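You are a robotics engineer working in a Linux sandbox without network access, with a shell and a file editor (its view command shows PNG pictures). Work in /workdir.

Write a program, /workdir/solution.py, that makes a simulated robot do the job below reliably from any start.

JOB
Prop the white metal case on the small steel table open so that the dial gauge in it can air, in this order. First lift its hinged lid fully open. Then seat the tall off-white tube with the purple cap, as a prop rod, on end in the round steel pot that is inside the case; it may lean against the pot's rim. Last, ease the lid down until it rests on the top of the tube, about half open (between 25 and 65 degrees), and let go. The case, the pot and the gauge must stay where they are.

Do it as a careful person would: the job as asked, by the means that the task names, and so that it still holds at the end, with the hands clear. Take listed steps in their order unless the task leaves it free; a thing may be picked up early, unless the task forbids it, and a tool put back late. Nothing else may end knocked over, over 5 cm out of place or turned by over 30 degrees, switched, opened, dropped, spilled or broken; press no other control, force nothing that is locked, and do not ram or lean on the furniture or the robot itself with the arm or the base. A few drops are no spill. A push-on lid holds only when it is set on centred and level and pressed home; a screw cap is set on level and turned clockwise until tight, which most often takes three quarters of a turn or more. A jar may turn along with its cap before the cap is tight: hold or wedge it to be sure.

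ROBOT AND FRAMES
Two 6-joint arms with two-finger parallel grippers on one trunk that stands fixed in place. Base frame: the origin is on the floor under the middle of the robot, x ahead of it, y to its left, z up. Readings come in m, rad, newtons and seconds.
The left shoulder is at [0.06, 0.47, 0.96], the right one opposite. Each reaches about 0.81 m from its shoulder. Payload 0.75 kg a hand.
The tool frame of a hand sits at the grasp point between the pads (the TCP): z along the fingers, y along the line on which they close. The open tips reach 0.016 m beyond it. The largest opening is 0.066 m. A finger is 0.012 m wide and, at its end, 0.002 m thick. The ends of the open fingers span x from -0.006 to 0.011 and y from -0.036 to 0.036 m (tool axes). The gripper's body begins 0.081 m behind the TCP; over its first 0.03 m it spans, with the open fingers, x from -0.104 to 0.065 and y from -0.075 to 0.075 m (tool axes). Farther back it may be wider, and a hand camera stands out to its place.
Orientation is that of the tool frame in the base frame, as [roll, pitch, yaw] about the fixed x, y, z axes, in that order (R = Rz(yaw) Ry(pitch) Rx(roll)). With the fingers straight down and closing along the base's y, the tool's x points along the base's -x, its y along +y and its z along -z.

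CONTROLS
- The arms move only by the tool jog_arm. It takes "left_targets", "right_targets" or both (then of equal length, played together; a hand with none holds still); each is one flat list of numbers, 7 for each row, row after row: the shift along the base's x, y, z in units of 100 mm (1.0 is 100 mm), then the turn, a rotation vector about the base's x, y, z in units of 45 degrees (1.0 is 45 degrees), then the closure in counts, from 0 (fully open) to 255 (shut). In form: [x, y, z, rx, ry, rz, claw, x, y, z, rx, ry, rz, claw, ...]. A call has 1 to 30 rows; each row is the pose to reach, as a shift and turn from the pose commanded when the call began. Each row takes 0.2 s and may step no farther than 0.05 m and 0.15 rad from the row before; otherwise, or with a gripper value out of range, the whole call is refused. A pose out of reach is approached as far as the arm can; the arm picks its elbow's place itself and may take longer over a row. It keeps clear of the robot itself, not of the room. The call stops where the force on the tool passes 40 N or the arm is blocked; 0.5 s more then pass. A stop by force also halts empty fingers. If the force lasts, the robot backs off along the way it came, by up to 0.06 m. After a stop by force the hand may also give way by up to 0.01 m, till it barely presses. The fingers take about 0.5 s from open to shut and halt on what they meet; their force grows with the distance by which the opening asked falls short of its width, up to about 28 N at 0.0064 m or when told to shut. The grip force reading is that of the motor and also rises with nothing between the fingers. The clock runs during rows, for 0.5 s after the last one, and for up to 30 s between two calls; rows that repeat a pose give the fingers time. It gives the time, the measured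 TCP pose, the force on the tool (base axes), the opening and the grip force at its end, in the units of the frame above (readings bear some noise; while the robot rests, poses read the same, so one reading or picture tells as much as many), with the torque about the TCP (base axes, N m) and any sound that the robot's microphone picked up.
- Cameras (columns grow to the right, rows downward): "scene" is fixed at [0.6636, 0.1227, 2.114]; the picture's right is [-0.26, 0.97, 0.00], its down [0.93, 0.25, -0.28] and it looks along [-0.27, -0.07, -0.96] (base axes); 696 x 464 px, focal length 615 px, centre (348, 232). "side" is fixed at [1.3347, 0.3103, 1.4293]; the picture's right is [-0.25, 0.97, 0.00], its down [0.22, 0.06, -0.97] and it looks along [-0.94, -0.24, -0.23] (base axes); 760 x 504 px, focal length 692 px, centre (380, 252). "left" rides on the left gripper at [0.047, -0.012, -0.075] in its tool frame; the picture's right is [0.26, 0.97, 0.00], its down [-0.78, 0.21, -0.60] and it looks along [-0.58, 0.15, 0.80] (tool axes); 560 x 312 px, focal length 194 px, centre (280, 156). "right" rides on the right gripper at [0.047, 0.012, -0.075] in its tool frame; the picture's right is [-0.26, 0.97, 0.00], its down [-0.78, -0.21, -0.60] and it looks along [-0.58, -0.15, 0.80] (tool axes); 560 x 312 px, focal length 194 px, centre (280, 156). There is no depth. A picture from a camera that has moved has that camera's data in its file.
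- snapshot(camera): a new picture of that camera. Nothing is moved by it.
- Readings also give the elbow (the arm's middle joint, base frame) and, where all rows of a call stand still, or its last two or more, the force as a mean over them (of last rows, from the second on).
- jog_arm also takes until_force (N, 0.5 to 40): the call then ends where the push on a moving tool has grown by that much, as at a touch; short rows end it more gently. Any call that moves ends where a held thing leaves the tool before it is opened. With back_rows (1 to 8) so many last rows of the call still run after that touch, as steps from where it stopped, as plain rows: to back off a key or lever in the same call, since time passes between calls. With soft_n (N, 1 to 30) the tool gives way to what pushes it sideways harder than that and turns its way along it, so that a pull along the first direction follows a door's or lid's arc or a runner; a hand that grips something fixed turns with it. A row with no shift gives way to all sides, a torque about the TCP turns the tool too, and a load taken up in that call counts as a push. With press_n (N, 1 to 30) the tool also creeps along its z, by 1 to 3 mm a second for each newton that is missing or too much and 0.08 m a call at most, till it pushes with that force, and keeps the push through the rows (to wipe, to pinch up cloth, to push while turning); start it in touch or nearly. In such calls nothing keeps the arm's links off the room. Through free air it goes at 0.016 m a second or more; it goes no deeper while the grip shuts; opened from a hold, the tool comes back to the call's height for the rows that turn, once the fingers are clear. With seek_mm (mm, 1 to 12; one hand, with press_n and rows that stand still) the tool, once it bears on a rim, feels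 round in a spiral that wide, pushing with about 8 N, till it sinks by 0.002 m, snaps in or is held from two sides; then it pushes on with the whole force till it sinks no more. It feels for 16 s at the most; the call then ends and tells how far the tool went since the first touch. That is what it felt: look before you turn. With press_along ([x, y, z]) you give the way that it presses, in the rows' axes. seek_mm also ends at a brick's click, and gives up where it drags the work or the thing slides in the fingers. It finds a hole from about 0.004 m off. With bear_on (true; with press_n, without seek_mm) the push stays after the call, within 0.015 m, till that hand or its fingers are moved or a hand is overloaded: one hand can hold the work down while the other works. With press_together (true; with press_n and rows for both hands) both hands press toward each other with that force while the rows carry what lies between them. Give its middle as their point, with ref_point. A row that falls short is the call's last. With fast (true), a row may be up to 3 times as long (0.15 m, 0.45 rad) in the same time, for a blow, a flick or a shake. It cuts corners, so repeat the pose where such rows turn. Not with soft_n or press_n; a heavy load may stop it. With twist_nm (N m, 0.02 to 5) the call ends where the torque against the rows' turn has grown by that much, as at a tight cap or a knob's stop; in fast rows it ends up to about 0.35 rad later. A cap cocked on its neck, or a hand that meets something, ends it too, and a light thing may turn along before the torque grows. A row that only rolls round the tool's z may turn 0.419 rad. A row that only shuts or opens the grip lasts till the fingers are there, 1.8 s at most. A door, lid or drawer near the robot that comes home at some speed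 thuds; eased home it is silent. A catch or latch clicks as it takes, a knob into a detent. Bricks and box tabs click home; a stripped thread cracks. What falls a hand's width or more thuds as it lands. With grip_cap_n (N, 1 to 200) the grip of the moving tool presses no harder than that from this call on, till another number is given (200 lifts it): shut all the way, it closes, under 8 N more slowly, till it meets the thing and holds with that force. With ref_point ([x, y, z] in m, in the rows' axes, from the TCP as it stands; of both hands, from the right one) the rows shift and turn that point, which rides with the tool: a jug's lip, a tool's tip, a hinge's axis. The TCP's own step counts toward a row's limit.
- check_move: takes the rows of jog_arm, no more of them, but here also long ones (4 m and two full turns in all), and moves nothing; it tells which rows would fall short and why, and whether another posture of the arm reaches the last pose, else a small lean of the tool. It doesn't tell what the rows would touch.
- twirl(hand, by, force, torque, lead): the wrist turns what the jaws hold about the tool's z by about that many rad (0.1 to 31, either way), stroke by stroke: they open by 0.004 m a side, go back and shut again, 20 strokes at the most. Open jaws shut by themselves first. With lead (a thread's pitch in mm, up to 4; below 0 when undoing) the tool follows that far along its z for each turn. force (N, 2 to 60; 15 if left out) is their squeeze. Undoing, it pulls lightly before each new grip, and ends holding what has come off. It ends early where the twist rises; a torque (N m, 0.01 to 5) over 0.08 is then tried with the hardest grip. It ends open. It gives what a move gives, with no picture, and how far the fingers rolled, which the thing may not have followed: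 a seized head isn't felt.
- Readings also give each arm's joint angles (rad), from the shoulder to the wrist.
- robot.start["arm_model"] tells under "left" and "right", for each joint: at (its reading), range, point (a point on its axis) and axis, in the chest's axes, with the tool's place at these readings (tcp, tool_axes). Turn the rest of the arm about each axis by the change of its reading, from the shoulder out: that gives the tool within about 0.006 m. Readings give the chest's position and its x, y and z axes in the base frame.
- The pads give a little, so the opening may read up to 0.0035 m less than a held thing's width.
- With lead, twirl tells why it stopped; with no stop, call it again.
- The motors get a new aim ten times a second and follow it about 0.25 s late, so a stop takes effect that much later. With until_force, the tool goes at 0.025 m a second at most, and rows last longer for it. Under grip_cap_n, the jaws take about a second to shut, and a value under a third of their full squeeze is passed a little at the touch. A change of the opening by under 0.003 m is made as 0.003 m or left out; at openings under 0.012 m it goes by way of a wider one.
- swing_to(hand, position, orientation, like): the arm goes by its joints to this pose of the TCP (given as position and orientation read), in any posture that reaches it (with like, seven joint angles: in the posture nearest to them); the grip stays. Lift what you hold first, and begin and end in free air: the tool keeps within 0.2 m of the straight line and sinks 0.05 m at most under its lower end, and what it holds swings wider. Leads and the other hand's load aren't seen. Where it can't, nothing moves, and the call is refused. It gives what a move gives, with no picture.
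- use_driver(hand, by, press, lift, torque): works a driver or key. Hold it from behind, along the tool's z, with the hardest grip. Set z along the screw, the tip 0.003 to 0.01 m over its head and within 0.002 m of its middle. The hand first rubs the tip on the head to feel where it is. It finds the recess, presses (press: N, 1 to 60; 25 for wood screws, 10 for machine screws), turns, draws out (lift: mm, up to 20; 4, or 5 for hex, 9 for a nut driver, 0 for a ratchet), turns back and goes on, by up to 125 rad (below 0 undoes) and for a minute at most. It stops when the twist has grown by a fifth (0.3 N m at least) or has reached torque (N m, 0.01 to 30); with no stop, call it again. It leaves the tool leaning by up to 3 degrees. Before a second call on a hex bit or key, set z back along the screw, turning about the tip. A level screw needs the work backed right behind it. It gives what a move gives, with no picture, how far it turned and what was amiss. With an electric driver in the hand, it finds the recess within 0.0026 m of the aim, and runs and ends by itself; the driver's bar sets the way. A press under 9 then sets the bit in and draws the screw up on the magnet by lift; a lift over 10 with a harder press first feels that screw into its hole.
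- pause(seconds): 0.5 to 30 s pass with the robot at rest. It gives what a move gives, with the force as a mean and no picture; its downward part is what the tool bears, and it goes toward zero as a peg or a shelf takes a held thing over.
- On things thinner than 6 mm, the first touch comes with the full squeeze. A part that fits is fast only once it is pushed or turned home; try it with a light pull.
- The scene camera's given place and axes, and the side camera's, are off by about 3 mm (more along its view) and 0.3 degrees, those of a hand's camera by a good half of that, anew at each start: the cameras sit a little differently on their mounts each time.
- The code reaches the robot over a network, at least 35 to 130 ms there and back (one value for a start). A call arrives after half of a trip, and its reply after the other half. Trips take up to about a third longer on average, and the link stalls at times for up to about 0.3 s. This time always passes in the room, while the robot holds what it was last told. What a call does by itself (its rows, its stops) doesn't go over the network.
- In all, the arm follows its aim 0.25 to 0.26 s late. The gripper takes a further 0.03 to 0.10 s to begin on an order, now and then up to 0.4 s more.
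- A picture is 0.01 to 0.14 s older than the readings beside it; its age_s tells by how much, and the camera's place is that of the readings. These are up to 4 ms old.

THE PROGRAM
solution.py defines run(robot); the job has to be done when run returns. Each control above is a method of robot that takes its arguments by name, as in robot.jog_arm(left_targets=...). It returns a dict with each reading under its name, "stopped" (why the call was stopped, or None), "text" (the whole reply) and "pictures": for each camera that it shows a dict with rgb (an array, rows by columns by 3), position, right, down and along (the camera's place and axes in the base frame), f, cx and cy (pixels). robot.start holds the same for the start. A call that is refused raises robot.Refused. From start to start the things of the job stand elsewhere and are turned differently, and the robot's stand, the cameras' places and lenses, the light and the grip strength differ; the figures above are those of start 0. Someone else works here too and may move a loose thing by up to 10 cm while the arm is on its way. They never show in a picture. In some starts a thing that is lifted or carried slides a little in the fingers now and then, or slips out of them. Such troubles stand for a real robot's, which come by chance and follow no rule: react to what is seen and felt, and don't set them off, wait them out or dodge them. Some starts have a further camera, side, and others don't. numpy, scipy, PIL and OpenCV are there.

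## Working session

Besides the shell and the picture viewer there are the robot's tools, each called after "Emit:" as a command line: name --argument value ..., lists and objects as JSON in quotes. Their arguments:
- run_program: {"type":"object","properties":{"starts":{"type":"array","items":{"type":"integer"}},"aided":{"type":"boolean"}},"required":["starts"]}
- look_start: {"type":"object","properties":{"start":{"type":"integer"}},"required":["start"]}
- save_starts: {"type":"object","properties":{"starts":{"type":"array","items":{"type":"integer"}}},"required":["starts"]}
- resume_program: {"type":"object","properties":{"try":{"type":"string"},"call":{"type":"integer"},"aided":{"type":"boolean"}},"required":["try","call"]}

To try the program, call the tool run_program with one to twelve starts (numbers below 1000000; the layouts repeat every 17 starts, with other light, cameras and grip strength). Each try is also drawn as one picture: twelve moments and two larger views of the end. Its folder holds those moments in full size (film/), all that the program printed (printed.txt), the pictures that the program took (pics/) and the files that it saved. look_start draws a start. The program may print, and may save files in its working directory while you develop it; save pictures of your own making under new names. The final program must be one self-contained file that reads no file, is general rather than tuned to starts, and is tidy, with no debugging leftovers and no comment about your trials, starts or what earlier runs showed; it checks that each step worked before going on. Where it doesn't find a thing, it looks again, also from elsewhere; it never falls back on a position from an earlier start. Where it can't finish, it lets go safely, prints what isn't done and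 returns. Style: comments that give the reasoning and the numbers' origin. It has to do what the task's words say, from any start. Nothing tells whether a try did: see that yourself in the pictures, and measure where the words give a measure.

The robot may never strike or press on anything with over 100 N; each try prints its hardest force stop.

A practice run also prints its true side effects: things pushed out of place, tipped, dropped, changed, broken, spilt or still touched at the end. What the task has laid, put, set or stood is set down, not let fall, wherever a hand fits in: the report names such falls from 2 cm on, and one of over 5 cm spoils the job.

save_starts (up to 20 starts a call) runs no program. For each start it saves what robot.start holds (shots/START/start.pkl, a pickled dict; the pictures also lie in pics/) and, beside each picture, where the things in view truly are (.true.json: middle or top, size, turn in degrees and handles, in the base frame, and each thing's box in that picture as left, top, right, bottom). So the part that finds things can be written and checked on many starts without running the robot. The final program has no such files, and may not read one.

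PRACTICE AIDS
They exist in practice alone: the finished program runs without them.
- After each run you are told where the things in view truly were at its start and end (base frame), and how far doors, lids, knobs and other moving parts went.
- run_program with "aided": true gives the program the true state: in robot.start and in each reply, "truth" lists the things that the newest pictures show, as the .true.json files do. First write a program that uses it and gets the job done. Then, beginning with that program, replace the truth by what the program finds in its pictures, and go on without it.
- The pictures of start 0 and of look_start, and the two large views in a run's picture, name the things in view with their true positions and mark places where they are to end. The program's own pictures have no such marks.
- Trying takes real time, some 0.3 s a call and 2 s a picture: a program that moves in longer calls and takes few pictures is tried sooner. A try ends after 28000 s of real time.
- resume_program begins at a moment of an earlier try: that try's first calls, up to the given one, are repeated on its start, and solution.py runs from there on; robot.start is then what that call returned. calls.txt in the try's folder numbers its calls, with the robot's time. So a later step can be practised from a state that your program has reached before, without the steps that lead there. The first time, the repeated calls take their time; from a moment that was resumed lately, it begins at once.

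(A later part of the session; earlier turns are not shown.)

```bash
cd /workdir && cat src/a_head.py src/b_model.py src/c_vision.py
```

```text
"""Props the case open: lid up by its bar, tube into the pot, lid down onto the tube.

The arms' readings are some millimetres and degrees off, so each grasp and the seating are steered
by the hand's own camera: a wire model of the case, lid, pot and tube is fitted to the picture's
edges, which tells where the hand truly is against the thing that it works on.
"""
import contextlib
import functools
import itertools

import cv2
import numpy as np
from scipy.spatial.transform import Rotation

DEG = np.pi / 180
X, Y, Z = np.eye(3)
NO_BALLS = np.zeros((0, 4))  # arms and loads are balls: rows of (x, y, z, radius)


def turn(vector):
    return cv2.Rodrigues(np.asarray(vector, float).reshape(3, 1))[0]


def turn_vector(R):
    return Rotation.from_matrix(R).as_rotvec()


def unit(v):
    return v / np.maximum(np.linalg.norm(v, axis=-1, keepdims=True), 1e-9)


norm = np.linalg.norm

# ------------------------------------------------------------------------------------------------
# The things. Sizes in metres, measured in the cameras' pictures.
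# The case's frame lies in the middle of its underside, x along the hinge, y to the opening side.
# ------------------------------------------------------------------------------------------------
TABLE_HEIGHT = 0.92
BODY = np.array([[-0.1493, -0.0775, -0.001], [0.1493, 0.0775, 0.125]])
WALL = 0.002
POST_PROUD, POST_WIDTH = 0.0025, 0.0116  # the grey posts on the case's corners
HINGE = np.array([0.0, -0.0788, 0.1565])
SLAB = np.array([[-0.1493, 0.0, -0.0305], [0.1493, 0.159, -0.001]])  # the lid, from its hinge
CHAMFER = 0.003
LID_STOP = 100 * DEG
BAR = np.array([0.0, 0.1243, 0.0373])  # middle of the lid's bar, from the hinge
BAR_HALF, BAR_RADIUS, BAR_BEND = 0.055, 0.005, 0.012
CARRY = np.array([0.0, 0.1005, 0.0887])  # middle of the dark carrying handle
CARRY_HALF, CARRY_RADIUS, CARRY_BEND = 0.050, 0.0047, 0.008
POT_FLOOR, POT_RIM = 0.012, 0.086  # heights over the table
POT_MOUTH = 0.045  # the radius inside its rim
POT_RINGS = ((0.047, 0.084), (0.0445, 0.071), (0.042, 0.064), (0.0365, 0.0095))  # rim, step and floor: radius, height
TUBE_LENGTH, TUBE_RADIUS = 0.210, 0.027  # its frame lies in the cap's top, z out of the cap
CAP_HEIGHT, CAP_TOP, CAP_RADIUS = 0.009, 0.026, 0.0278

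# A state is one vector. HAND is how the true hand is shifted and turned from its reading.
CASE, YAW, LID, POT = slice(0, 3), 3, 4, slice(5, 7)
TUBE, TUBE_TURN, HAND, HAND_TURN = slice(7, 10), slice(10, 13), slice(13, 16), slice(16, 19)
STATE_SIZE = 19


def spread(case=0.0, height=0.0, yaw=0.0, lid=0.0, pot=0.0, tube=0.0, tube_turn=0.0, lever=0 * Z,
           hand=0.0, hand_turn=0.0):
    """How far each part of a state may be off (m, degrees), a row for each; what is 0 is held fixed.
    The tube turns about the point from which `lever` leads to its top."""
    s = np.zeros(STATE_SIZE)
    s[CASE], s[YAW], s[LID], s[POT] = (case, case, height), yaw * DEG, lid * DEG, pot
    s[TUBE], s[TUBE_TURN] = tube, np.multiply(tube_turn, DEG)
    s[HAND], s[HAND_TURN] = hand, hand_turn * DEG
    rows = np.diag(s)
    rows[TUBE_TURN, TUBE] = np.cross(rows[TUBE_TURN, TUBE_TURN], lever)
    return rows


def frame(state, part):
    """Axes and origin of a part in the base frame."""
    if part == "tube":
        return turn(state[TUBE_TURN]), state[TUBE]
    R, p = turn(Z * state[YAW]), state[CASE]
    if part == "lid":
        return R @ turn(X * state[LID]), p + R @ HINGE
    if part == "pot":
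        return R, p + R @ np.append(state[POT], 0.0)
    return R, p


def to_base(state, part, points):
    R, p = frame(state, part)
    return np.asarray(points) @ R.T + p


def to_part(state, part, points):
    R, p = frame(state, part)
    return (np.asarray(points) - p) @ R


def with_lid(state, angle):
    state = state.copy()
    state[LID] = angle
    return state


def with_tube(state, top, axis):
    state = state.copy()
    state[TUBE], state[TUBE_TURN] = top, unit(np.cross(Z, axis)) * np.arccos(np.clip(axis[2], -1, 1))
    return state


def tube_axis(state):
    return frame(state, "tube")[0][:, 2]


def tube_fallen(state):
    """Its sizes let it stand by itself up to a tilt of 14 degrees."""
    return tube_axis(state)[2] < np.cos(12 * DEG)


def box_distance(points, box):
    outside = np.maximum(box[0] - points, points - box[1])
    return norm(np.maximum(outside, 0), axis=1) + np.minimum(outside.max(axis=1), 0)


def strokes(corners, step=0.005):
    """Short pieces of a line through these corners: rows of (middle, piece's vector)."""
    rows = []
    for a, b in zip(np.array(corners[:-1], float), np.array(corners[1:], float)):
        n = max(1, round(norm(b - a) / step))
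        middles = a + np.outer(np.arange(0.5, n) / n, b - a)
        rows.append(np.hstack([middles, np.tile((b - a) / n, (n, 1))]))
    return np.vstack(rows)


def ring(radius, z, pieces=40):
    a = np.linspace(0, 2 * np.pi, pieces + 1)
    return strokes(np.c_[radius * np.cos(a), radius * np.sin(a), np.full_like(a, z)], step=1.0)


def oblong(low, high, z):
    (a, b), (c, d) = low[:2], high[:2]
    return strokes([(a, b, z), (c, b, z), (c, d, z), (a, d, z), (a, b, z)])


def chamfered_edges(box, chamfer):
    """Strokes along both borders of each chamfer, with the normals of the two faces that meet there."""
    middle, half, rows = box.mean(axis=0), (box[1] - box[0]) / 2, []
    for along, face, other in itertools.permutations(np.eye(3)):
        for i, j in itertools.product((1, -1), repeat=2):
            centre = middle + half * i * face + (half - chamfer) * j * other
            line = strokes([centre - (half - chamfer) * along, centre + (half - chamfer) * along])
            rows.append(np.hstack([line, np.tile([*(i * face), *(i * face + j * other)], (len(line), 1))]))
    return np.vstack(rows)


def bow(middle, half, out, height, bend):
    """The middle line of a U-shaped handle that stands `height` out from its face."""
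    quarter = np.linspace(0, np.pi / 2, 4)
    side = [(half - bend + bend * np.sin(a), bend * np.cos(a) - bend) for a in quarter]
    side.append((half, -height))
    line = [(-u, v) for u, v in side[::-1]] + side
    return strokes([middle + u * X + v * out for u, v in line], step=0.003)


def flanks(line, radius, eye):
    """The two outlines that a round rod along this line shows to an eye."""
    along = unit(line[:, 3:])
    to_eye = eye - line[:, :3]
    to_eye -= along * np.sum(to_eye * along, axis=1, keepdims=True)
    lean = np.minimum(radius / norm(to_eye, axis=1, keepdims=True), 0.99)
    sideways = np.cross(along, unit(to_eye)) * np.sqrt(1 - lean ** 2)
    return np.vstack([np.hstack([line[:, :3] + radius * (unit(to_eye) * lean + k * sideways), line[:, 3:]])
                      for k in (1, -1)])


def corner_posts():
    """Each grey post shows its outer edge and its two borders to the white walls."""
    x, y = BODY[1, :2] + POST_PROUD
    return np.vstack([strokes([(i * u, j * v, 0.0), (i * u, j * v, BODY[1, 2])]) for i in (1, -1) for j in (1, -1)
                      for u, v in ((x, y), (x - POST_WIDTH, y), (x, y - POST_WIDTH))])


LID_EDGES = chamfered_edges(SLAB, CHAMFER)
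BODY_EDGES = np.vstack([oblong(*BODY, BODY[0, 2]), oblong(*BODY, BODY[1, 2]), corner_posts()])
BAR_LINE = bow(BAR, BAR_HALF, Z, BAR[2], BAR_BEND)
CARRY_LINE = bow(CARRY, CARRY_HALF, Y, CARRY[1] - BODY[1, 1], CARRY_BEND)
POT_EDGES = np.vstack([ring(*r) for r in POT_RINGS])
TUBE_LINE = strokes([(0, 0, -TUBE_LENGTH), (0, 0, -CAP_HEIGHT)])
TUBE_RINGS = np.vstack([ring(CAP_TOP, 0.0007), ring(CAP_RADIUS, -CAP_HEIGHT), ring(TUBE_RADIUS, -TUBE_LENGTH)])


def wire(part, eye):
    """The edges of a part for an eye in the part's frame."""
    if part == "body":
        return np.vstack([BODY_EDGES, flanks(CARRY_LINE, CARRY_RADIUS, eye)])
    if part == "lid":
        # Only the outline: the creases inside it are white on white.
        facing = [np.sum((eye - LID_EDGES[:, :3]) * LID_EDGES[:, k:k + 3], axis=1) > 0 for k in (6, 9)]
        return np.vstack([LID_EDGES[facing[0] != facing[1], :6], flanks(BAR_LINE, BAR_RADIUS, eye)])
    if part == "pot":
        return POT_EDGES
    return np.vstack([TUBE_RINGS, flanks(TUBE_LINE, TUBE_RADIUS, eye)])


def meets_box(points, eye, box, inset):
    ray = eye - points
    ray = np.where(np.abs(ray) < 1e-9, 1e-9, ray)
    a, b = (box[0] + inset - points) / ray, (box[1] - inset - points) / ray
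    near, far = np.minimum(a, b).max(axis=-1), np.maximum(a, b).min(axis=-1)
    return (near < far) & (far > 0) & (near < 1)


def meets_cylinder(points, eye, radius, low, high):
    ray = eye - points
    ray = np.where(np.abs(ray) < 1e-9, 1e-9, ray)
    a, b = np.sum(ray[:, :2] ** 2, axis=1), np.sum(ray[:, :2] * points[:, :2], axis=1)
    root = b * b - a * (np.sum(points[:, :2] ** 2, axis=1) - radius ** 2)
    half = np.sqrt(np.maximum(root, 0))
    ends = (np.array([[low], [high]]) - points[:, 2]) / ray[:, 2]
    near, far = np.maximum((-b - half) / a, ends.min(axis=0)), np.minimum((-b + half) / a, ends.max(axis=0))
    return (near < far) & (far > 0) & (near < 1)


def hidden(state, points, eye, tube_known=True):
    """Which points (base frame) the lid, the case's walls or the tube hide from the eye."""
    def local(part):
        return to_part(state, part, points), to_part(state, part, eye)

    p, e = local("body")
    inside = np.all((p > BODY[0] + WALL) & (p < BODY[1] - [WALL, WALL, 0.0005]), axis=1)
    rise = np.maximum(e[2] - p[:, 2:], 1e-6)
    at_rim = p + (e - p) * (BODY[1, 2] - p[:, 2:]) / rise
    behind_wall = np.any(np.abs(at_rim[:, :2]) > BODY[1, :2] - WALL, axis=1)
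    out = np.where(inside, behind_wall, meets_box(p, e, BODY, 0.0005))
    out |= meets_box(*local("lid"), SLAB, 0.6 * CHAMFER)
    p, e = local("pot")
    at_rim = p + (e - p) * (POT_RIM - p[:, 2:]) / rise
    out |= (norm(p[:, :2], axis=1) < POT_MOUTH) & (p[:, 2] < POT_RIM - 0.001) & (norm(at_rim[:, :2], axis=1) > POT_MOUTH)
    if tube_known:
        out |= meets_cylinder(*local("tube"), TUBE_RADIUS - 0.0005, -TUBE_LENGTH + 0.0005, -0.0015)
    return out


# ------------------------------------------------------------------------------------------------
# Seeing
# ------------------------------------------------------------------------------------------------
BINS = 8  # edge directions that are told apart
REACHES = (8, 4, 2)  # px within which an edge counts, from the coarse search to the fine one

# Outlines of the two fingers in the right hand's picture (px), open and shut to 8 mm.
# The left hand's picture is its mirror image.
FINGERS_OPEN = np.array([[(218, 126), (226, 140), (192, 312), (-60, 312), (0, 222), (30, 202), (88, 190)],
                         [(342, 94), (342, 117), (465, 312), (700, 312), (600, 84), (555, 84), (505, 98)]])
FINGERS_SHUT = np.array([[(268, 114), (274, 135), (268, 312), (75, 312), (98, 205), (125, 178), (180, 168)],
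                         [(285, 108), (288, 130), (342, 312), (545, 312), (435, 140), (405, 118), (365, 126)]])


class View:
    """One picture with its camera, and maps of where it shows edges of each direction."""

    def __init__(self, picture, arm=None, balls=NO_BALLS):
        """`arm` carries the camera, if any does; `balls` stand for the arms that may be in the picture."""
        self.rgb, self.balls = np.asarray(picture["rgb"]), balls
        self.place = np.array(picture["position"], float)
        self.axes = np.array([picture[k] for k in ("right", "down", "along")], float)
        self.f, self.centre = picture["f"], np.array([picture["cx"], picture["cy"]], float)
        self.size = np.array(self.rgb.shape[1::-1])
        self.tcp = None if arm is None else arm.p.copy()
        self.free = np.ones(self.rgb.shape[:2], np.uint8)
        if arm is not None:
            share = (arm.gap - 0.008) / 0.058
            for outline in FINGERS_SHUT + share * (FINGERS_OPEN - FINGERS_SHUT):
                if arm.side == "left":
                    outline[:, 0] = self.size[0] - 1 - outline[:, 0]
                cv2.fillPoly(self.free, [np.round(outline).astype(np.int32)], 0)
            self.free = cv2.erode(self.free, np.ones((9, 9), np.uint8))
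        self.free[:2] = self.free[-2:] = self.free[:, :2] = self.free[:, -2:] = 0
        self._find_edges()

    def _find_edges(self):
        image = cv2.GaussianBlur(self.rgb.astype(np.float32), (0, 0), 0.7)
        self.gx, self.gy = (cv2.Sobel(image, cv2.CV_32F, k, 1 - k, scale=1 / 8) for k in (1, 0))
        a = np.mean(self.gx ** 2 - self.gy ** 2, axis=2)
        b = np.mean(2 * self.gx * self.gy, axis=2)
        slope = np.sqrt(np.hypot(a, b))
        across = 0.5 * np.arctan2(cv2.GaussianBlur(b, (0, 0), 1), cv2.GaussianBlur(a, (0, 0), 1))
        # White on white gives faint edges, so an edge counts by how far it stands out of the grain.
        self.grain = max(2.0, 2.0 * float(np.percentile(slope, 35)))
        v, u = np.indices(slope.shape, dtype=np.float32)
        crest = self.free > 0
        for k in (1, -1):
            crest &= slope >= cv2.remap(slope, u + k * np.cos(across), v + k * np.sin(across), cv2.INTER_LINEAR)
        strength = crest * slope ** 2 / (slope ** 2 + self.grain ** 2)
        layers = [strength * (np.cos(2 * across - 2 * np.pi * k / BINS) > 0.8) for k in range(BINS)]
        red, green, blue = np.moveaxis(image, 2, 0)
        tint = (np.minimum(red, blue) - green) / (image.max(axis=2) + 10)
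        self.purple = ((tint > 0.1) & (blue > 0.9 * red) & (self.free > 0)).astype(np.float32)
        self.maps = []
        for reach in REACHES:
            disc = cv2.getStructuringElement(cv2.MORPH_ELLIPSE, (reach + 1, reach + 1))
            near = np.array([cv2.GaussianBlur(cv2.dilate(k, disc), (0, 0), 0.4 * reach) for k in layers])
            # Clutter has edges of all directions, and so speaks for none.
            near -= 0.7 * near.mean(axis=0)
            near[:, self.free == 0] = 0.15
            self.maps.append(np.concatenate([near, cv2.GaussianBlur(self.purple, (0, 0), 0.4 * reach)[None]]))

    def camera(self, state):
        """The camera's axes and place; a hand's camera is moved by the state's hand error."""
        if self.tcp is None:
            return self.axes, self.place
        R = turn(state[HAND_TURN])
        return self.axes @ R.T, self.tcp + state[HAND] + R @ (self.place - self.tcp)

    def pixels(self, state, points):
        axes, place = self.camera(state)
        p = (points - place) @ axes.T
        return np.where(p[..., 2:] > 0.02, self.centre + self.f * p[..., :2] / np.maximum(p[..., 2:], 0.02), -1e4)

    def behind_arms(self, points, eye):
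        ray, to_ball = points - eye, self.balls[:, :3] - eye
        along = np.clip(unit(ray) @ to_ball.T, 0, norm(ray, axis=1, keepdims=True))
        miss = np.sum(to_ball ** 2, axis=1) - 2 * along * (unit(ray) @ to_ball.T) + along ** 2
        return np.any(miss < (self.balls[:, 3] + 0.003) ** 2, axis=1)

    def read(self, image, uv, *layer):
        u, v = (np.clip(uv[..., k] + 0.5, 0, self.size[k] - 1).astype(np.int32) for k in (0, 1))
        return image[(*layer, v, u)]

    def crests(self, uv, normal, reach):
        """Offsets along each normal, and the strength of an edge at each (0 where there is none)."""
        offsets = np.arange(-reach - 1, reach + 1.1, 0.5)
        tangent = normal[:, ::-1] * [-1, 1]
        across = along = 0
        for k in (-1, 0, 1):
            at = ((uv + k * tangent)[:, None] + offsets[:, None] * normal[:, None]).astype(np.float32)
            gx, gy = (cv2.remap(g, at[..., 0], at[..., 1], cv2.INTER_LINEAR) for g in (self.gx, self.gy))
            across += (gx * normal[:, :1, None] + gy * normal[:, 1:, None]) / 3
            along += (gx * tangent[:, :1, None] + gy * tangent[:, 1:, None]) / 3
        slope = np.sqrt(np.mean(across ** 2, axis=2))
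        before, here, after = slope[:, :-2], slope[:, 1:-1], slope[:, 2:]
        strength = here ** 2 / (here ** 2 + self.grain ** 2 + 6 * np.mean(along ** 2, axis=2)[:, 1:-1])
        shift = 0.25 * (before - after) / np.minimum(before - 2 * here + after, -1e-6)
        return offsets[1:-1] + np.clip(shift, -0.25, 0.25), strength * (here >= before) * (here > after)


class Outline:
    """The model's edges that one view should show in a state, and how they move with the state."""

    def __init__(self, view, state, parts, sigma, tube_known):
        eye = view.camera(state)[1]
        wires = [wire(part, to_part(state, part, eye)) for part in parts]

        def points(s, end=0.0):
            return np.vstack([to_base(s, part, w[:, :3] + end * w[:, 3:]) for part, w in zip(parts, wires)])

        uv = view.pixels(state, points(state))
        piece = view.pixels(state, points(state, 0.5)) - view.pixels(state, points(state, -0.5))
        length = norm(piece, axis=1)
        keep = ~hidden(state, points(state), eye, tube_known) & (length > 0.2) & (length < 60)
        keep &= np.all(np.abs(uv - view.size / 2) < view.size / 2 + 30, axis=1) & ~view.behind_arms(points(state), eye)
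        self.view, self.uv = view, uv[keep]
        self.part = np.repeat(parts, [len(w) for w in wires])[keep]
        self.weight = np.minimum(length[keep], 5.0)
        self.normal = unit(piece[keep][:, ::-1] * [-1, 1])
        self.layer = np.round(np.arctan2(self.normal[:, 1], self.normal[:, 0]) / np.pi * BINS).astype(int) % BINS
        # Pixels of motion for one sigma of each free number.
        nudges = sigma[sigma.any(axis=1)] * 0.01
        self.motion = np.stack([(view.pixels(state + d, points(state + d))[keep] - self.uv) / 0.01
                                for d in nudges], axis=2)
        self.slide = np.einsum("ni,nik->nk", self.normal, self.motion)
        self.seen = self.weight * view.read(view.free, self.uv)

    def support(self, steps, level):
        uv = self.uv + np.tensordot(steps.astype(np.float32), self.motion.astype(np.float32), (1, 2))
        return self.view.read(self.view.maps[level], uv, self.layer) @ self.weight


class Fit:
    """The state near a guess whose wire model lies best on the edges of the views."""

    def __init__(self, views, guess, parts, sigma, tube_known=True):
        self.views, self.guess, self.parts, self.tube_known = views, guess, parts, tube_known
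        self.sigma = sigma[sigma.any(axis=1)]
        settled = [self._settle(step) for step in self._search()]
        self.score, step, self.match, self.length = max(settled, key=lambda s: s[0])
        self.state = guess + step @ self.sigma

    def _outlines(self, step):
        state = self.guess + step @ self.sigma
        return [Outline(view, state, self.parts, self.sigma, self.tube_known) for view in self.views]

    def _search(self):
        """A few distinct candidates, in units of sigma: many guesses bred from coarse to fine."""
        random = np.random.default_rng(0)
        n = len(self.sigma)
        origin = np.zeros(n)
        flock = np.vstack([origin, random.normal(size=(min(2500, 200 * n), n))])
        for level in (0, 0, 0, 1, 1, 1, 2, 2):
            outlines = self._outlines(origin)
            total = sum(o.weight.sum() for o in outlines) + 1.0
            merit = sum(o.support(flock - origin, level) for o in outlines) / total
            merit -= 0.003 * np.sum(flock ** 2, axis=1)
            stiffness = sum(o.slide.T * o.weight @ o.slide for o in outlines) / total / (0.3 * REACHES[level]) ** 2
            stiffness = stiffness + 4 * np.eye(n)
            best = flock[np.argsort(-merit)[:300]]
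            white = best @ np.linalg.cholesky(stiffness)
            kept = []
            for k in range(len(best)):
                if len(kept) < 24 and np.all(norm(white[kept] - white[k], axis=1) > 2.0):
                    kept.append(k)
            best, origin = best[kept], best[0]
            jumps = random.multivariate_normal(np.zeros(n), np.linalg.inv(stiffness), 30 * len(best))
            flock = np.vstack([best, np.repeat(best, 30, axis=0) + jumps * random.uniform(0.3, 1.2, (len(jumps), 1))])
        return best[:4]

    def _settle(self, step):
        """Least squares on the nearest edges, in ever narrower bands about the model."""
        for band in (2.5, 2.0, 1.5, 1.2, 1.0, 0.8, 0.8):
            A, b = np.eye(len(step)), -step
            found, length = dict.fromkeys(self.parts, 0.0), dict.fromkeys(self.parts, 0.0)
            for o in self._outlines(step):
                if not len(o.uv):
                    continue
                offset, strength = o.view.crests(o.uv, o.normal, 5)
                pull = strength * np.exp(-0.5 * (offset / band) ** 2)
                share = pull / (pull.sum(axis=1, keepdims=True) + 0.3)
                # Some 6 px of an edge count as one measurement that is good to 1 px.
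                A = A + o.slide.T * (o.seen / 6 * share.sum(axis=1)) @ o.slide
                b = b + o.slide.T @ (o.seen / 6 * np.sum(share * offset, axis=1))
                on_edge = np.max(strength * np.exp(-0.5 * (offset / 1.2) ** 2), axis=1)
                for part in self.parts:
                    found[part] += np.sum((o.seen * on_edge)[o.part == part])
                    length[part] += np.sum(o.seen[o.part == part])
            step = step + np.linalg.solve(A, b)
        score = (sum(found.values()) + 10) / (sum(length.values()) + 50) - 0.003 * step @ step
        return score, step, {part: found[part] / (length[part] + 10) for part in self.parts}, length
```

```bash
cd /workdir && cat src/d_find.py src/e_arm.py
```

```text
# Shares of a model's edges that must be found. True fits reach 0.55 to 0.85, the white tube's a
# little less. In an overexposed picture they reach only 0.25; such a find is just a lead, which a
# hand's camera confirms from close by.
GOOD, FAIR, FAINT = 0.45, 0.35, 0.2


def peaks(merit, places, apart, count):
    """Indices of the best places, no two of them near each other."""
    found = []
    for k in np.argsort(-merit)[:2000]:
        if len(found) < count and np.all(norm(places[found] - places[k], axis=1) > apart):
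            found.append(k)
    return found


def grid(*axes):
    return np.stack(np.meshgrid(*axes, indexing="ij"), axis=-1).reshape(-1, len(axes))


# All of the table's height that the arms can work on.
AREA_X, AREA_Y = (0.22, 0.80), (-0.45, 0.52)


def find_case(views, state, lids, slack):
    """Searches the whole area for the case; `slack` is the spread of what else may be off."""
    cell = grid(*[np.arange(-0.05, 0.05, 0.01)] * 2)
    guesses, merit = [], []
    for x, y, yaw, lid in grid(np.arange(AREA_X[0] + 0.08, AREA_X[1], 0.1), np.arange(*AREA_Y, 0.1),
                               np.arange(-32, 33, 8) * DEG, lids):
        middle = with_lid(state, lid)
        middle[CASE], middle[YAW] = (x, y, TABLE_HEIGHT), yaw
        outlines = [Outline(view, middle, ("body", "lid"), spread(case=0.01), False) for view in views]
        merit.append(sum(o.support(cell / 0.01, 0) / (o.weight.sum() + 300) for o in outlines))
        guesses.append(middle + np.pad(cell, ((0, 0), (0, STATE_SIZE - 2))))
    guesses = np.vstack(guesses)
    sigma = np.maximum(spread(case=0.01, height=0.003, yaw=3), slack)
    return max((Fit(views, guesses[k], ("body", "lid"), sigma, tube_known=False)
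                for k in peaks(np.concatenate(merit), guesses[:, :2], 0.025, 6)), key=lambda fit: fit.score)


CAP_SPOTS = np.vstack([ring(0.016, 0.001, 12), ring(CAP_RADIUS, -CAP_HEIGHT / 2, 24)])[:, :3]
NECK_SPOTS = ring(TUBE_RADIUS, -0.03, 24)[:, :3]


def cap_colour(views, state):
    """How purple the cap is, less how purple the bare neck is: the label is purple, too."""
    def purple(spots):
        points, shares = to_base(state, "tube", spots), [np.zeros(1)]
        for view in views:
            uv = view.pixels(state, points)
            seen = ~hidden(state, points, view.camera(state)[1]) & (view.read(view.free, uv) > 0)
            shares.append(view.read(view.purple, uv[seen]))
        return np.concatenate(shares).mean()

    return purple(CAP_SPOTS) - purple(NECK_SPOTS)


def best_tube(views, state, guesses, sigma):
    """The best fit from several guesses of the tube's top and axis, judged by outline and colour."""
    fits = [Fit(views, with_tube(state, top, axis), ("tube",), sigma) for top, axis in guesses]
    for fit in fits:
        fit.score *= np.clip(2 * cap_colour(views, fit.state), 0, 1)
    return max(fits, key=lambda fit: fit.score)


def tube_in_pot(views, state, axes):
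    """The best fit of a tube whose foot is on the pot's floor, from guesses of its axis.
    The case's wall hides the foot, and one camera can't tell how far off the rest is without it."""
    feet = [to_base(state, "pot", (POT_FLOOR + TUBE_RADIUS * norm(axis[:2])) * Z) for axis in axes]
    return best_tube(views, state, [(foot + TUBE_LENGTH * axis, axis) for foot, axis in zip(feet, axes)],
                     spread(tube=(0.004, 0.004, 0.0015), tube_turn=(3, 3, 0), lever=TUBE_LENGTH * Z))


def purple_spots(views, state, height, count):
    """The places at this height over the table where the views show the most purple."""
    tops = grid(np.arange(*AREA_X, 0.006), np.arange(*AREA_Y, 0.006), [state[CASE][2] + height])
    merit = sum(view.read(view.maps[1], view.pixels(state, tops[:, None] + CAP_SPOTS), BINS).mean(axis=1)
                for view in views)
    return tops[peaks(merit, tops, 0.02, count)]


def fallen_tube(views, state):
    """The best fit of a tube that lies on the table, or has its foot there and leans on the case."""
    shifts, guesses, merit = grid(*[np.arange(-0.018, 0.019, 0.006)] * 2, [0.0]), [], []
    for tilt, count in ((90, 24), (65, 6), (45, 6), (30, 6), (15, 6)):
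        axes = [turn(Z * heading * DEG) @ turn(Y * tilt * DEG) @ Z for heading in range(0, 360, 12)]
        height = TUBE_LENGTH * axes[0][2] + TUBE_RADIUS * axes[0][0]
        for top, axis in itertools.product(purple_spots(views, state, height, count), axes):
            upper_half = to_part(state, "body", top - np.outer(np.linspace(0, TUBE_LENGTH / 2, 5), axis))
            if tilt < 90 and box_distance(upper_half, BODY).min() > TUBE_RADIUS + 0.025:
                continue
            at = with_tube(state, top, axis)
            outlines = [Outline(view, at, ("tube",), spread(tube=1.0), True) for view in views]
            edges = sum(o.support(shifts, 0) for o in outlines) / (sum(o.weight.sum() for o in outlines) + 300)
            at[TUBE] += shifts[np.argmax(edges)]
            guesses.append((at[TUBE], axis))
            merit.append(edges.max() + 0.3 * cap_colour(views, at))
    ends = np.array([(*top, *(top - TUBE_LENGTH * axis)) for top, axis in guesses])
    return best_tube(views, state, [guesses[k] for k in peaks(np.array(merit), ends, 0.04, 10)],
                     spread(tube=(0.008, 0.008, 0.005), tube_turn=4))


def find_tube(views, state, pot_found):
    """Searches the whole area for the tube: standing on the table, in the pot, or else fallen."""
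    standing = [(top, Z) for top in purple_spots(views, state, TUBE_LENGTH, 8)]
    fits = [best_tube(views, state, standing, spread(tube=(0.01, 0.01, 0.003)))]
    if pot_found:
        axes = [Z] + [turn(Z * a) @ turn(X * 10 * DEG) @ Z for a in np.arange(6) * np.pi / 3]
        fits.append(tube_in_pot(views, state, axes))
    if max(fit.score for fit in fits) < GOOD:
        fits += [fit for fit in [fallen_tube(views, state)] if tube_fallen(fit.state)]
    return max(fits, key=lambda fit: fit.score)


def find_pot(views, state):
    """Searches the floor of the open case for the pot."""
    fits = []
    for x in np.linspace(-0.09, 0.09, 5):
        guess = state.copy()
        guess[POT] = x, 0.0
        fits.append(Fit(views, guess, ("pot",), spread(pot=0.02)))
    fits = [fit for fit in fits if np.all(np.abs(fit.state[POT]) < BODY[1, :2] - POT_MOUTH + 0.003)] or fits
    return max(fits, key=lambda fit: fit.score)


# ------------------------------------------------------------------------------------------------
# The arms
# ------------------------------------------------------------------------------------------------
class Failed(Exception):
    """A step did not work."""


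class Stopped(Failed):
    """A move ended early."""


FULL_GAP = 0.066
SHOULDER, ELBOW, WRIST = 1, 3, 5  # of the seven joint readings; the third is always 0
# How far a joint's command must lead it to move it backward and forward (rad), as measured in
# free air: friction leaves a dead band between the two. Each arm refines these as it goes.
LEADS = np.array([[-2, -35, 0, -13, 0, -5, -3], [2, -3, 0, -1, 4, 3, 3]]) / 1000
# Beyond this span from shoulder to wrist the joints' friction alone reads as a 40 N push.
LONGEST_SPAN = 0.565


def hand_balls(gap):
    """The hand as balls in the tool frame."""
    balls = [(0, 0, -0.14, 0.04), (0, 0, -0.2, 0.04), (0.05, 0, -0.085, 0.018), (-0.075, 0, -0.115, 0.028)]
    for k in (1, -1):
        balls += [(x, k * (gap / 2 + 0.001), 0.014, 0.002) for x in (-0.004, 0.009)]
        balls += [(x, k * (gap / 2 + 0.008), -0.02, 0.009) for x in (-0.008, 0.01)]
        balls += [(x, k * (gap / 2 + 0.019), -0.057, 0.019) for x in (-0.015, 0.012)]
        balls += [(x, k * y, -0.092, 0.011) for x in (-0.025, 0.015) for y in (0.03, 0.065)]
        balls += [(-0.094, k * 0.015, -0.1, 0.01)]
    return np.array(balls)


class Arm:
    """Moves one arm along paths of joint angles. Poses given to it are true poses of the hand."""

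    def __init__(self, robot, side):
        self.robot, self.side = robot, side
        model = robot.start["arm_model"][side]
        chest = np.array(robot.start["chest position"])
        shoulder, elbow, wrist = np.array(model["point"])[[SHOULDER, ELBOW, WRIST]] + chest
        self.shoulder, self.limits = shoulder, np.array(model["range"])
        self.upper, self.fore = norm(elbow - shoulder), norm(wrist - elbow)
        self.hand = norm(np.array(model["tcp"]) + chest - wrist)
        rise, fore_rise = (np.arctan2(v[2], v[0]) for v in (elbow - shoulder, wrist - elbow))
        self.upper_zero, self.elbow_zero = model["at"][SHOULDER] + rise, model["at"][ELBOW] - rise + fore_rise
        self.sense = np.sign(model["axis"][0][2])
        self.take_readings(robot.start)
        self.sent = self.p, self.R
        self.aim, self.turned_at = self.q.copy(), self.q.copy()
        self.forward_way, self.leads = np.zeros(7, bool), LEADS.copy()
        self.closure = 0
        self.sag = np.zeros(7)  # how far the joints give under what the hand carries
        self.error = np.zeros(6)  # shift and turn from the hand as read to the true hand

    def take_readings(self, reply):
        self.p = np.array(reply[self.side + "_position"])
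        self.R = Rotation.from_euler("xyz", reply[self.side + "_orientation"]).as_matrix()
        self.q = np.array(reply[self.side + "_joint angles"])
        self.gap = reply[self.side + "_finger_gap"]

    def true_pose(self, p=None, R=None):
        p, R = (self.p, self.R) if p is None else (p, R)
        return p + self.error[:3], turn(self.error[3:]) @ R

    def forward(self, q):
        """TCP, tool axes, elbow and wrist at these joint angles."""
        heading, rise = turn(Z * self.sense * q[0]), self.upper_zero - q[SHOULDER]
        elbow = self.shoulder + heading @ turn(-Y * rise) @ X * self.upper
        R = heading @ turn(Y * (q[ELBOW] - self.elbow_zero - rise))
        wrist = elbow + R[:, 0] * self.fore
        R = R @ turn(X * self.sense * q[4]) @ turn(Y * q[WRIST]) @ turn(X * self.sense * q[6]) @ turn(Y * np.pi / 2)
        return wrist + self.hand * R[:, 2], R, elbow, wrist

    def inverse(self, p, R):
        """Joint angles for a true pose, with the elbow up and the wrist bent as at rest; or None."""
        p, R = p - self.error[:3], turn(-self.error[3:]) @ R
        v = p - self.hand * R[:, 2] - self.shoulder
        span, a, b = norm(v), self.upper, self.fore
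        if not abs(a - b) < span < a + b:
            return None
        heading, slope = np.arctan2(v[1], v[0]), np.arctan2(v[2], norm(v[:2]))
        rise = slope + np.arccos((a * a + span * span - b * b) / (2 * a * span))
        fore_rise = slope - np.arccos((b * b + span * span - a * a) / (2 * b * span))
        M = turn(Y * fore_rise) @ turn(-Z * heading) @ R @ turn(-Y * np.pi / 2)
        q = np.array([self.sense * heading, self.upper_zero - rise, 0.0, rise - fore_rise + self.elbow_zero,
                      self.sense * np.arctan2(M[1, 0], -M[2, 0]), np.arccos(np.clip(M[0, 0], -1, 1)),
                      self.sense * np.arctan2(M[0, 1], M[0, 2])])
        return q if np.all((q >= self.limits[:, 0]) & (q <= self.limits[:, 1])) else None

    def balls(self, q, gap, load=NO_BALLS):
        """The hand, its load and the forearm at these joint angles as balls in the base frame."""
        p, R, elbow, wrist = self.forward(q)
        p, R = self.true_pose(p, R)
        hand = np.vstack([hand_balls(gap), load])
        hand[:, :3] = hand[:, :3] @ R.T + p
        return np.vstack([hand, np.c_[np.linspace(wrist, elbow, 6)[1:], np.full(5, 0.035)]])

    def span(self, q):
        return norm(self.forward(q)[3] - self.shoulder)

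    def awkwardness(self, q):
        """0 for an easy posture; 1 at the longest span, a nearly straight wrist or a joint's end."""
        to_end = np.delete(np.minimum(q - self.limits[:, 0], self.limits[:, 1] - q), 2).min()
        excess = [(self.span(q) - LONGEST_SPAN) / 0.02 + 1, (0.55 - q[WRIST]) / 0.2, (0.25 - to_end) / 0.15]
        return np.sum(np.maximum(excess, 0) ** 3)

    def _send(self, poses):
        for first in range(0, len(poses), 30):
            rows, (p0, R0) = [], self.sent
            for p, R in poses[first:first + 30]:
                rows += [*(p - p0) / 0.1, *turn_vector(R @ R0.T) / (45 * DEG), self.closure]
            reply = self.robot.jog_arm(**{self.side + "_targets": [float(v) for v in rows]})
            self.take_readings(reply)
            self.sent = p, R
            if reply["stopped"] or "out of reach" in reply["text"]:
                # The command was reset; where the arm settles tells where it now lies.
                self.take_readings(self.robot.pause(seconds=0.5))
                self.sent = self.forward(self.q + self.sag + self.leads.mean(axis=0))[:2]
                self.aim, self.turned_at = self.q.copy(), self.q.copy()
                raise Stopped(f"the {self.side} arm was stopped ({reply['stopped'] or 'out of reach'})")

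    def follow(self, path, free=True):
        """Goes through these joint angles. A move in free air also refines the joints' leads."""
        poses, since = [], self.turned_at.copy()
        for q in path:
            moved = np.abs(q - self.turned_at) > 0.002
            way = np.where(moved, q > self.turned_at, self.forward_way)
            since = np.where(way != self.forward_way, self.turned_at, since)
            self.forward_way, self.turned_at = way, np.where(moved, q, self.turned_at)
            p, R = self.forward(q + self.sag + np.where(way, self.leads[1], self.leads[0]))[:2]
            p0, R0 = poses[-1] if poses else self.sent
            w = turn_vector(R @ R0.T)
            n = int(max(norm(p - p0) / 0.045, norm(w) / 0.14)) + 1  # within a row's limits
            poses += [(p0 + (p - p0) * k / n, turn(w * k / n) @ R0) for k in range(1, n + 1)]
        self._send(poses)
        self.aim = path[-1]
        if free:
            miss = np.clip(self.aim - self.q, -0.02, 0.02) * (np.abs(self.aim - since) > 0.01)
            self.leads += miss * np.where([~self.forward_way, self.forward_way], 0.8, 0.4)

    def through(self, poses, free=True):
        path = [self.inverse(p, R) for p, R in poses]
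        if any(q is None for q in path) or np.abs(np.diff([self.aim] + path, axis=0)).max() > 1.0:
            raise Failed(f"the {self.side} arm can't reach that way")
        self.follow(path, free)

    def aimed_pose(self):
        return self.true_pose(*self.forward(self.aim)[:2])

    def straight(self, p, R, step=0.015, free=True):
        p0, R0 = self.aimed_pose()
        w = turn_vector(R @ R0.T)
        n = int(max(norm(p - p0), 0.25 * norm(w)) / step) + 1
        self.through([(p0 + (p - p0) * k / n, turn(w * k / n) @ R0) for k in range(1, n + 1)], free)

    def set_gap(self, gap, rows=3):
        """Opens or shuts the fingers; a gap of 0 grips."""
        self.closure = round(255 * (1 - gap / FULL_GAP))
        self._send([self.sent] * rows)
```

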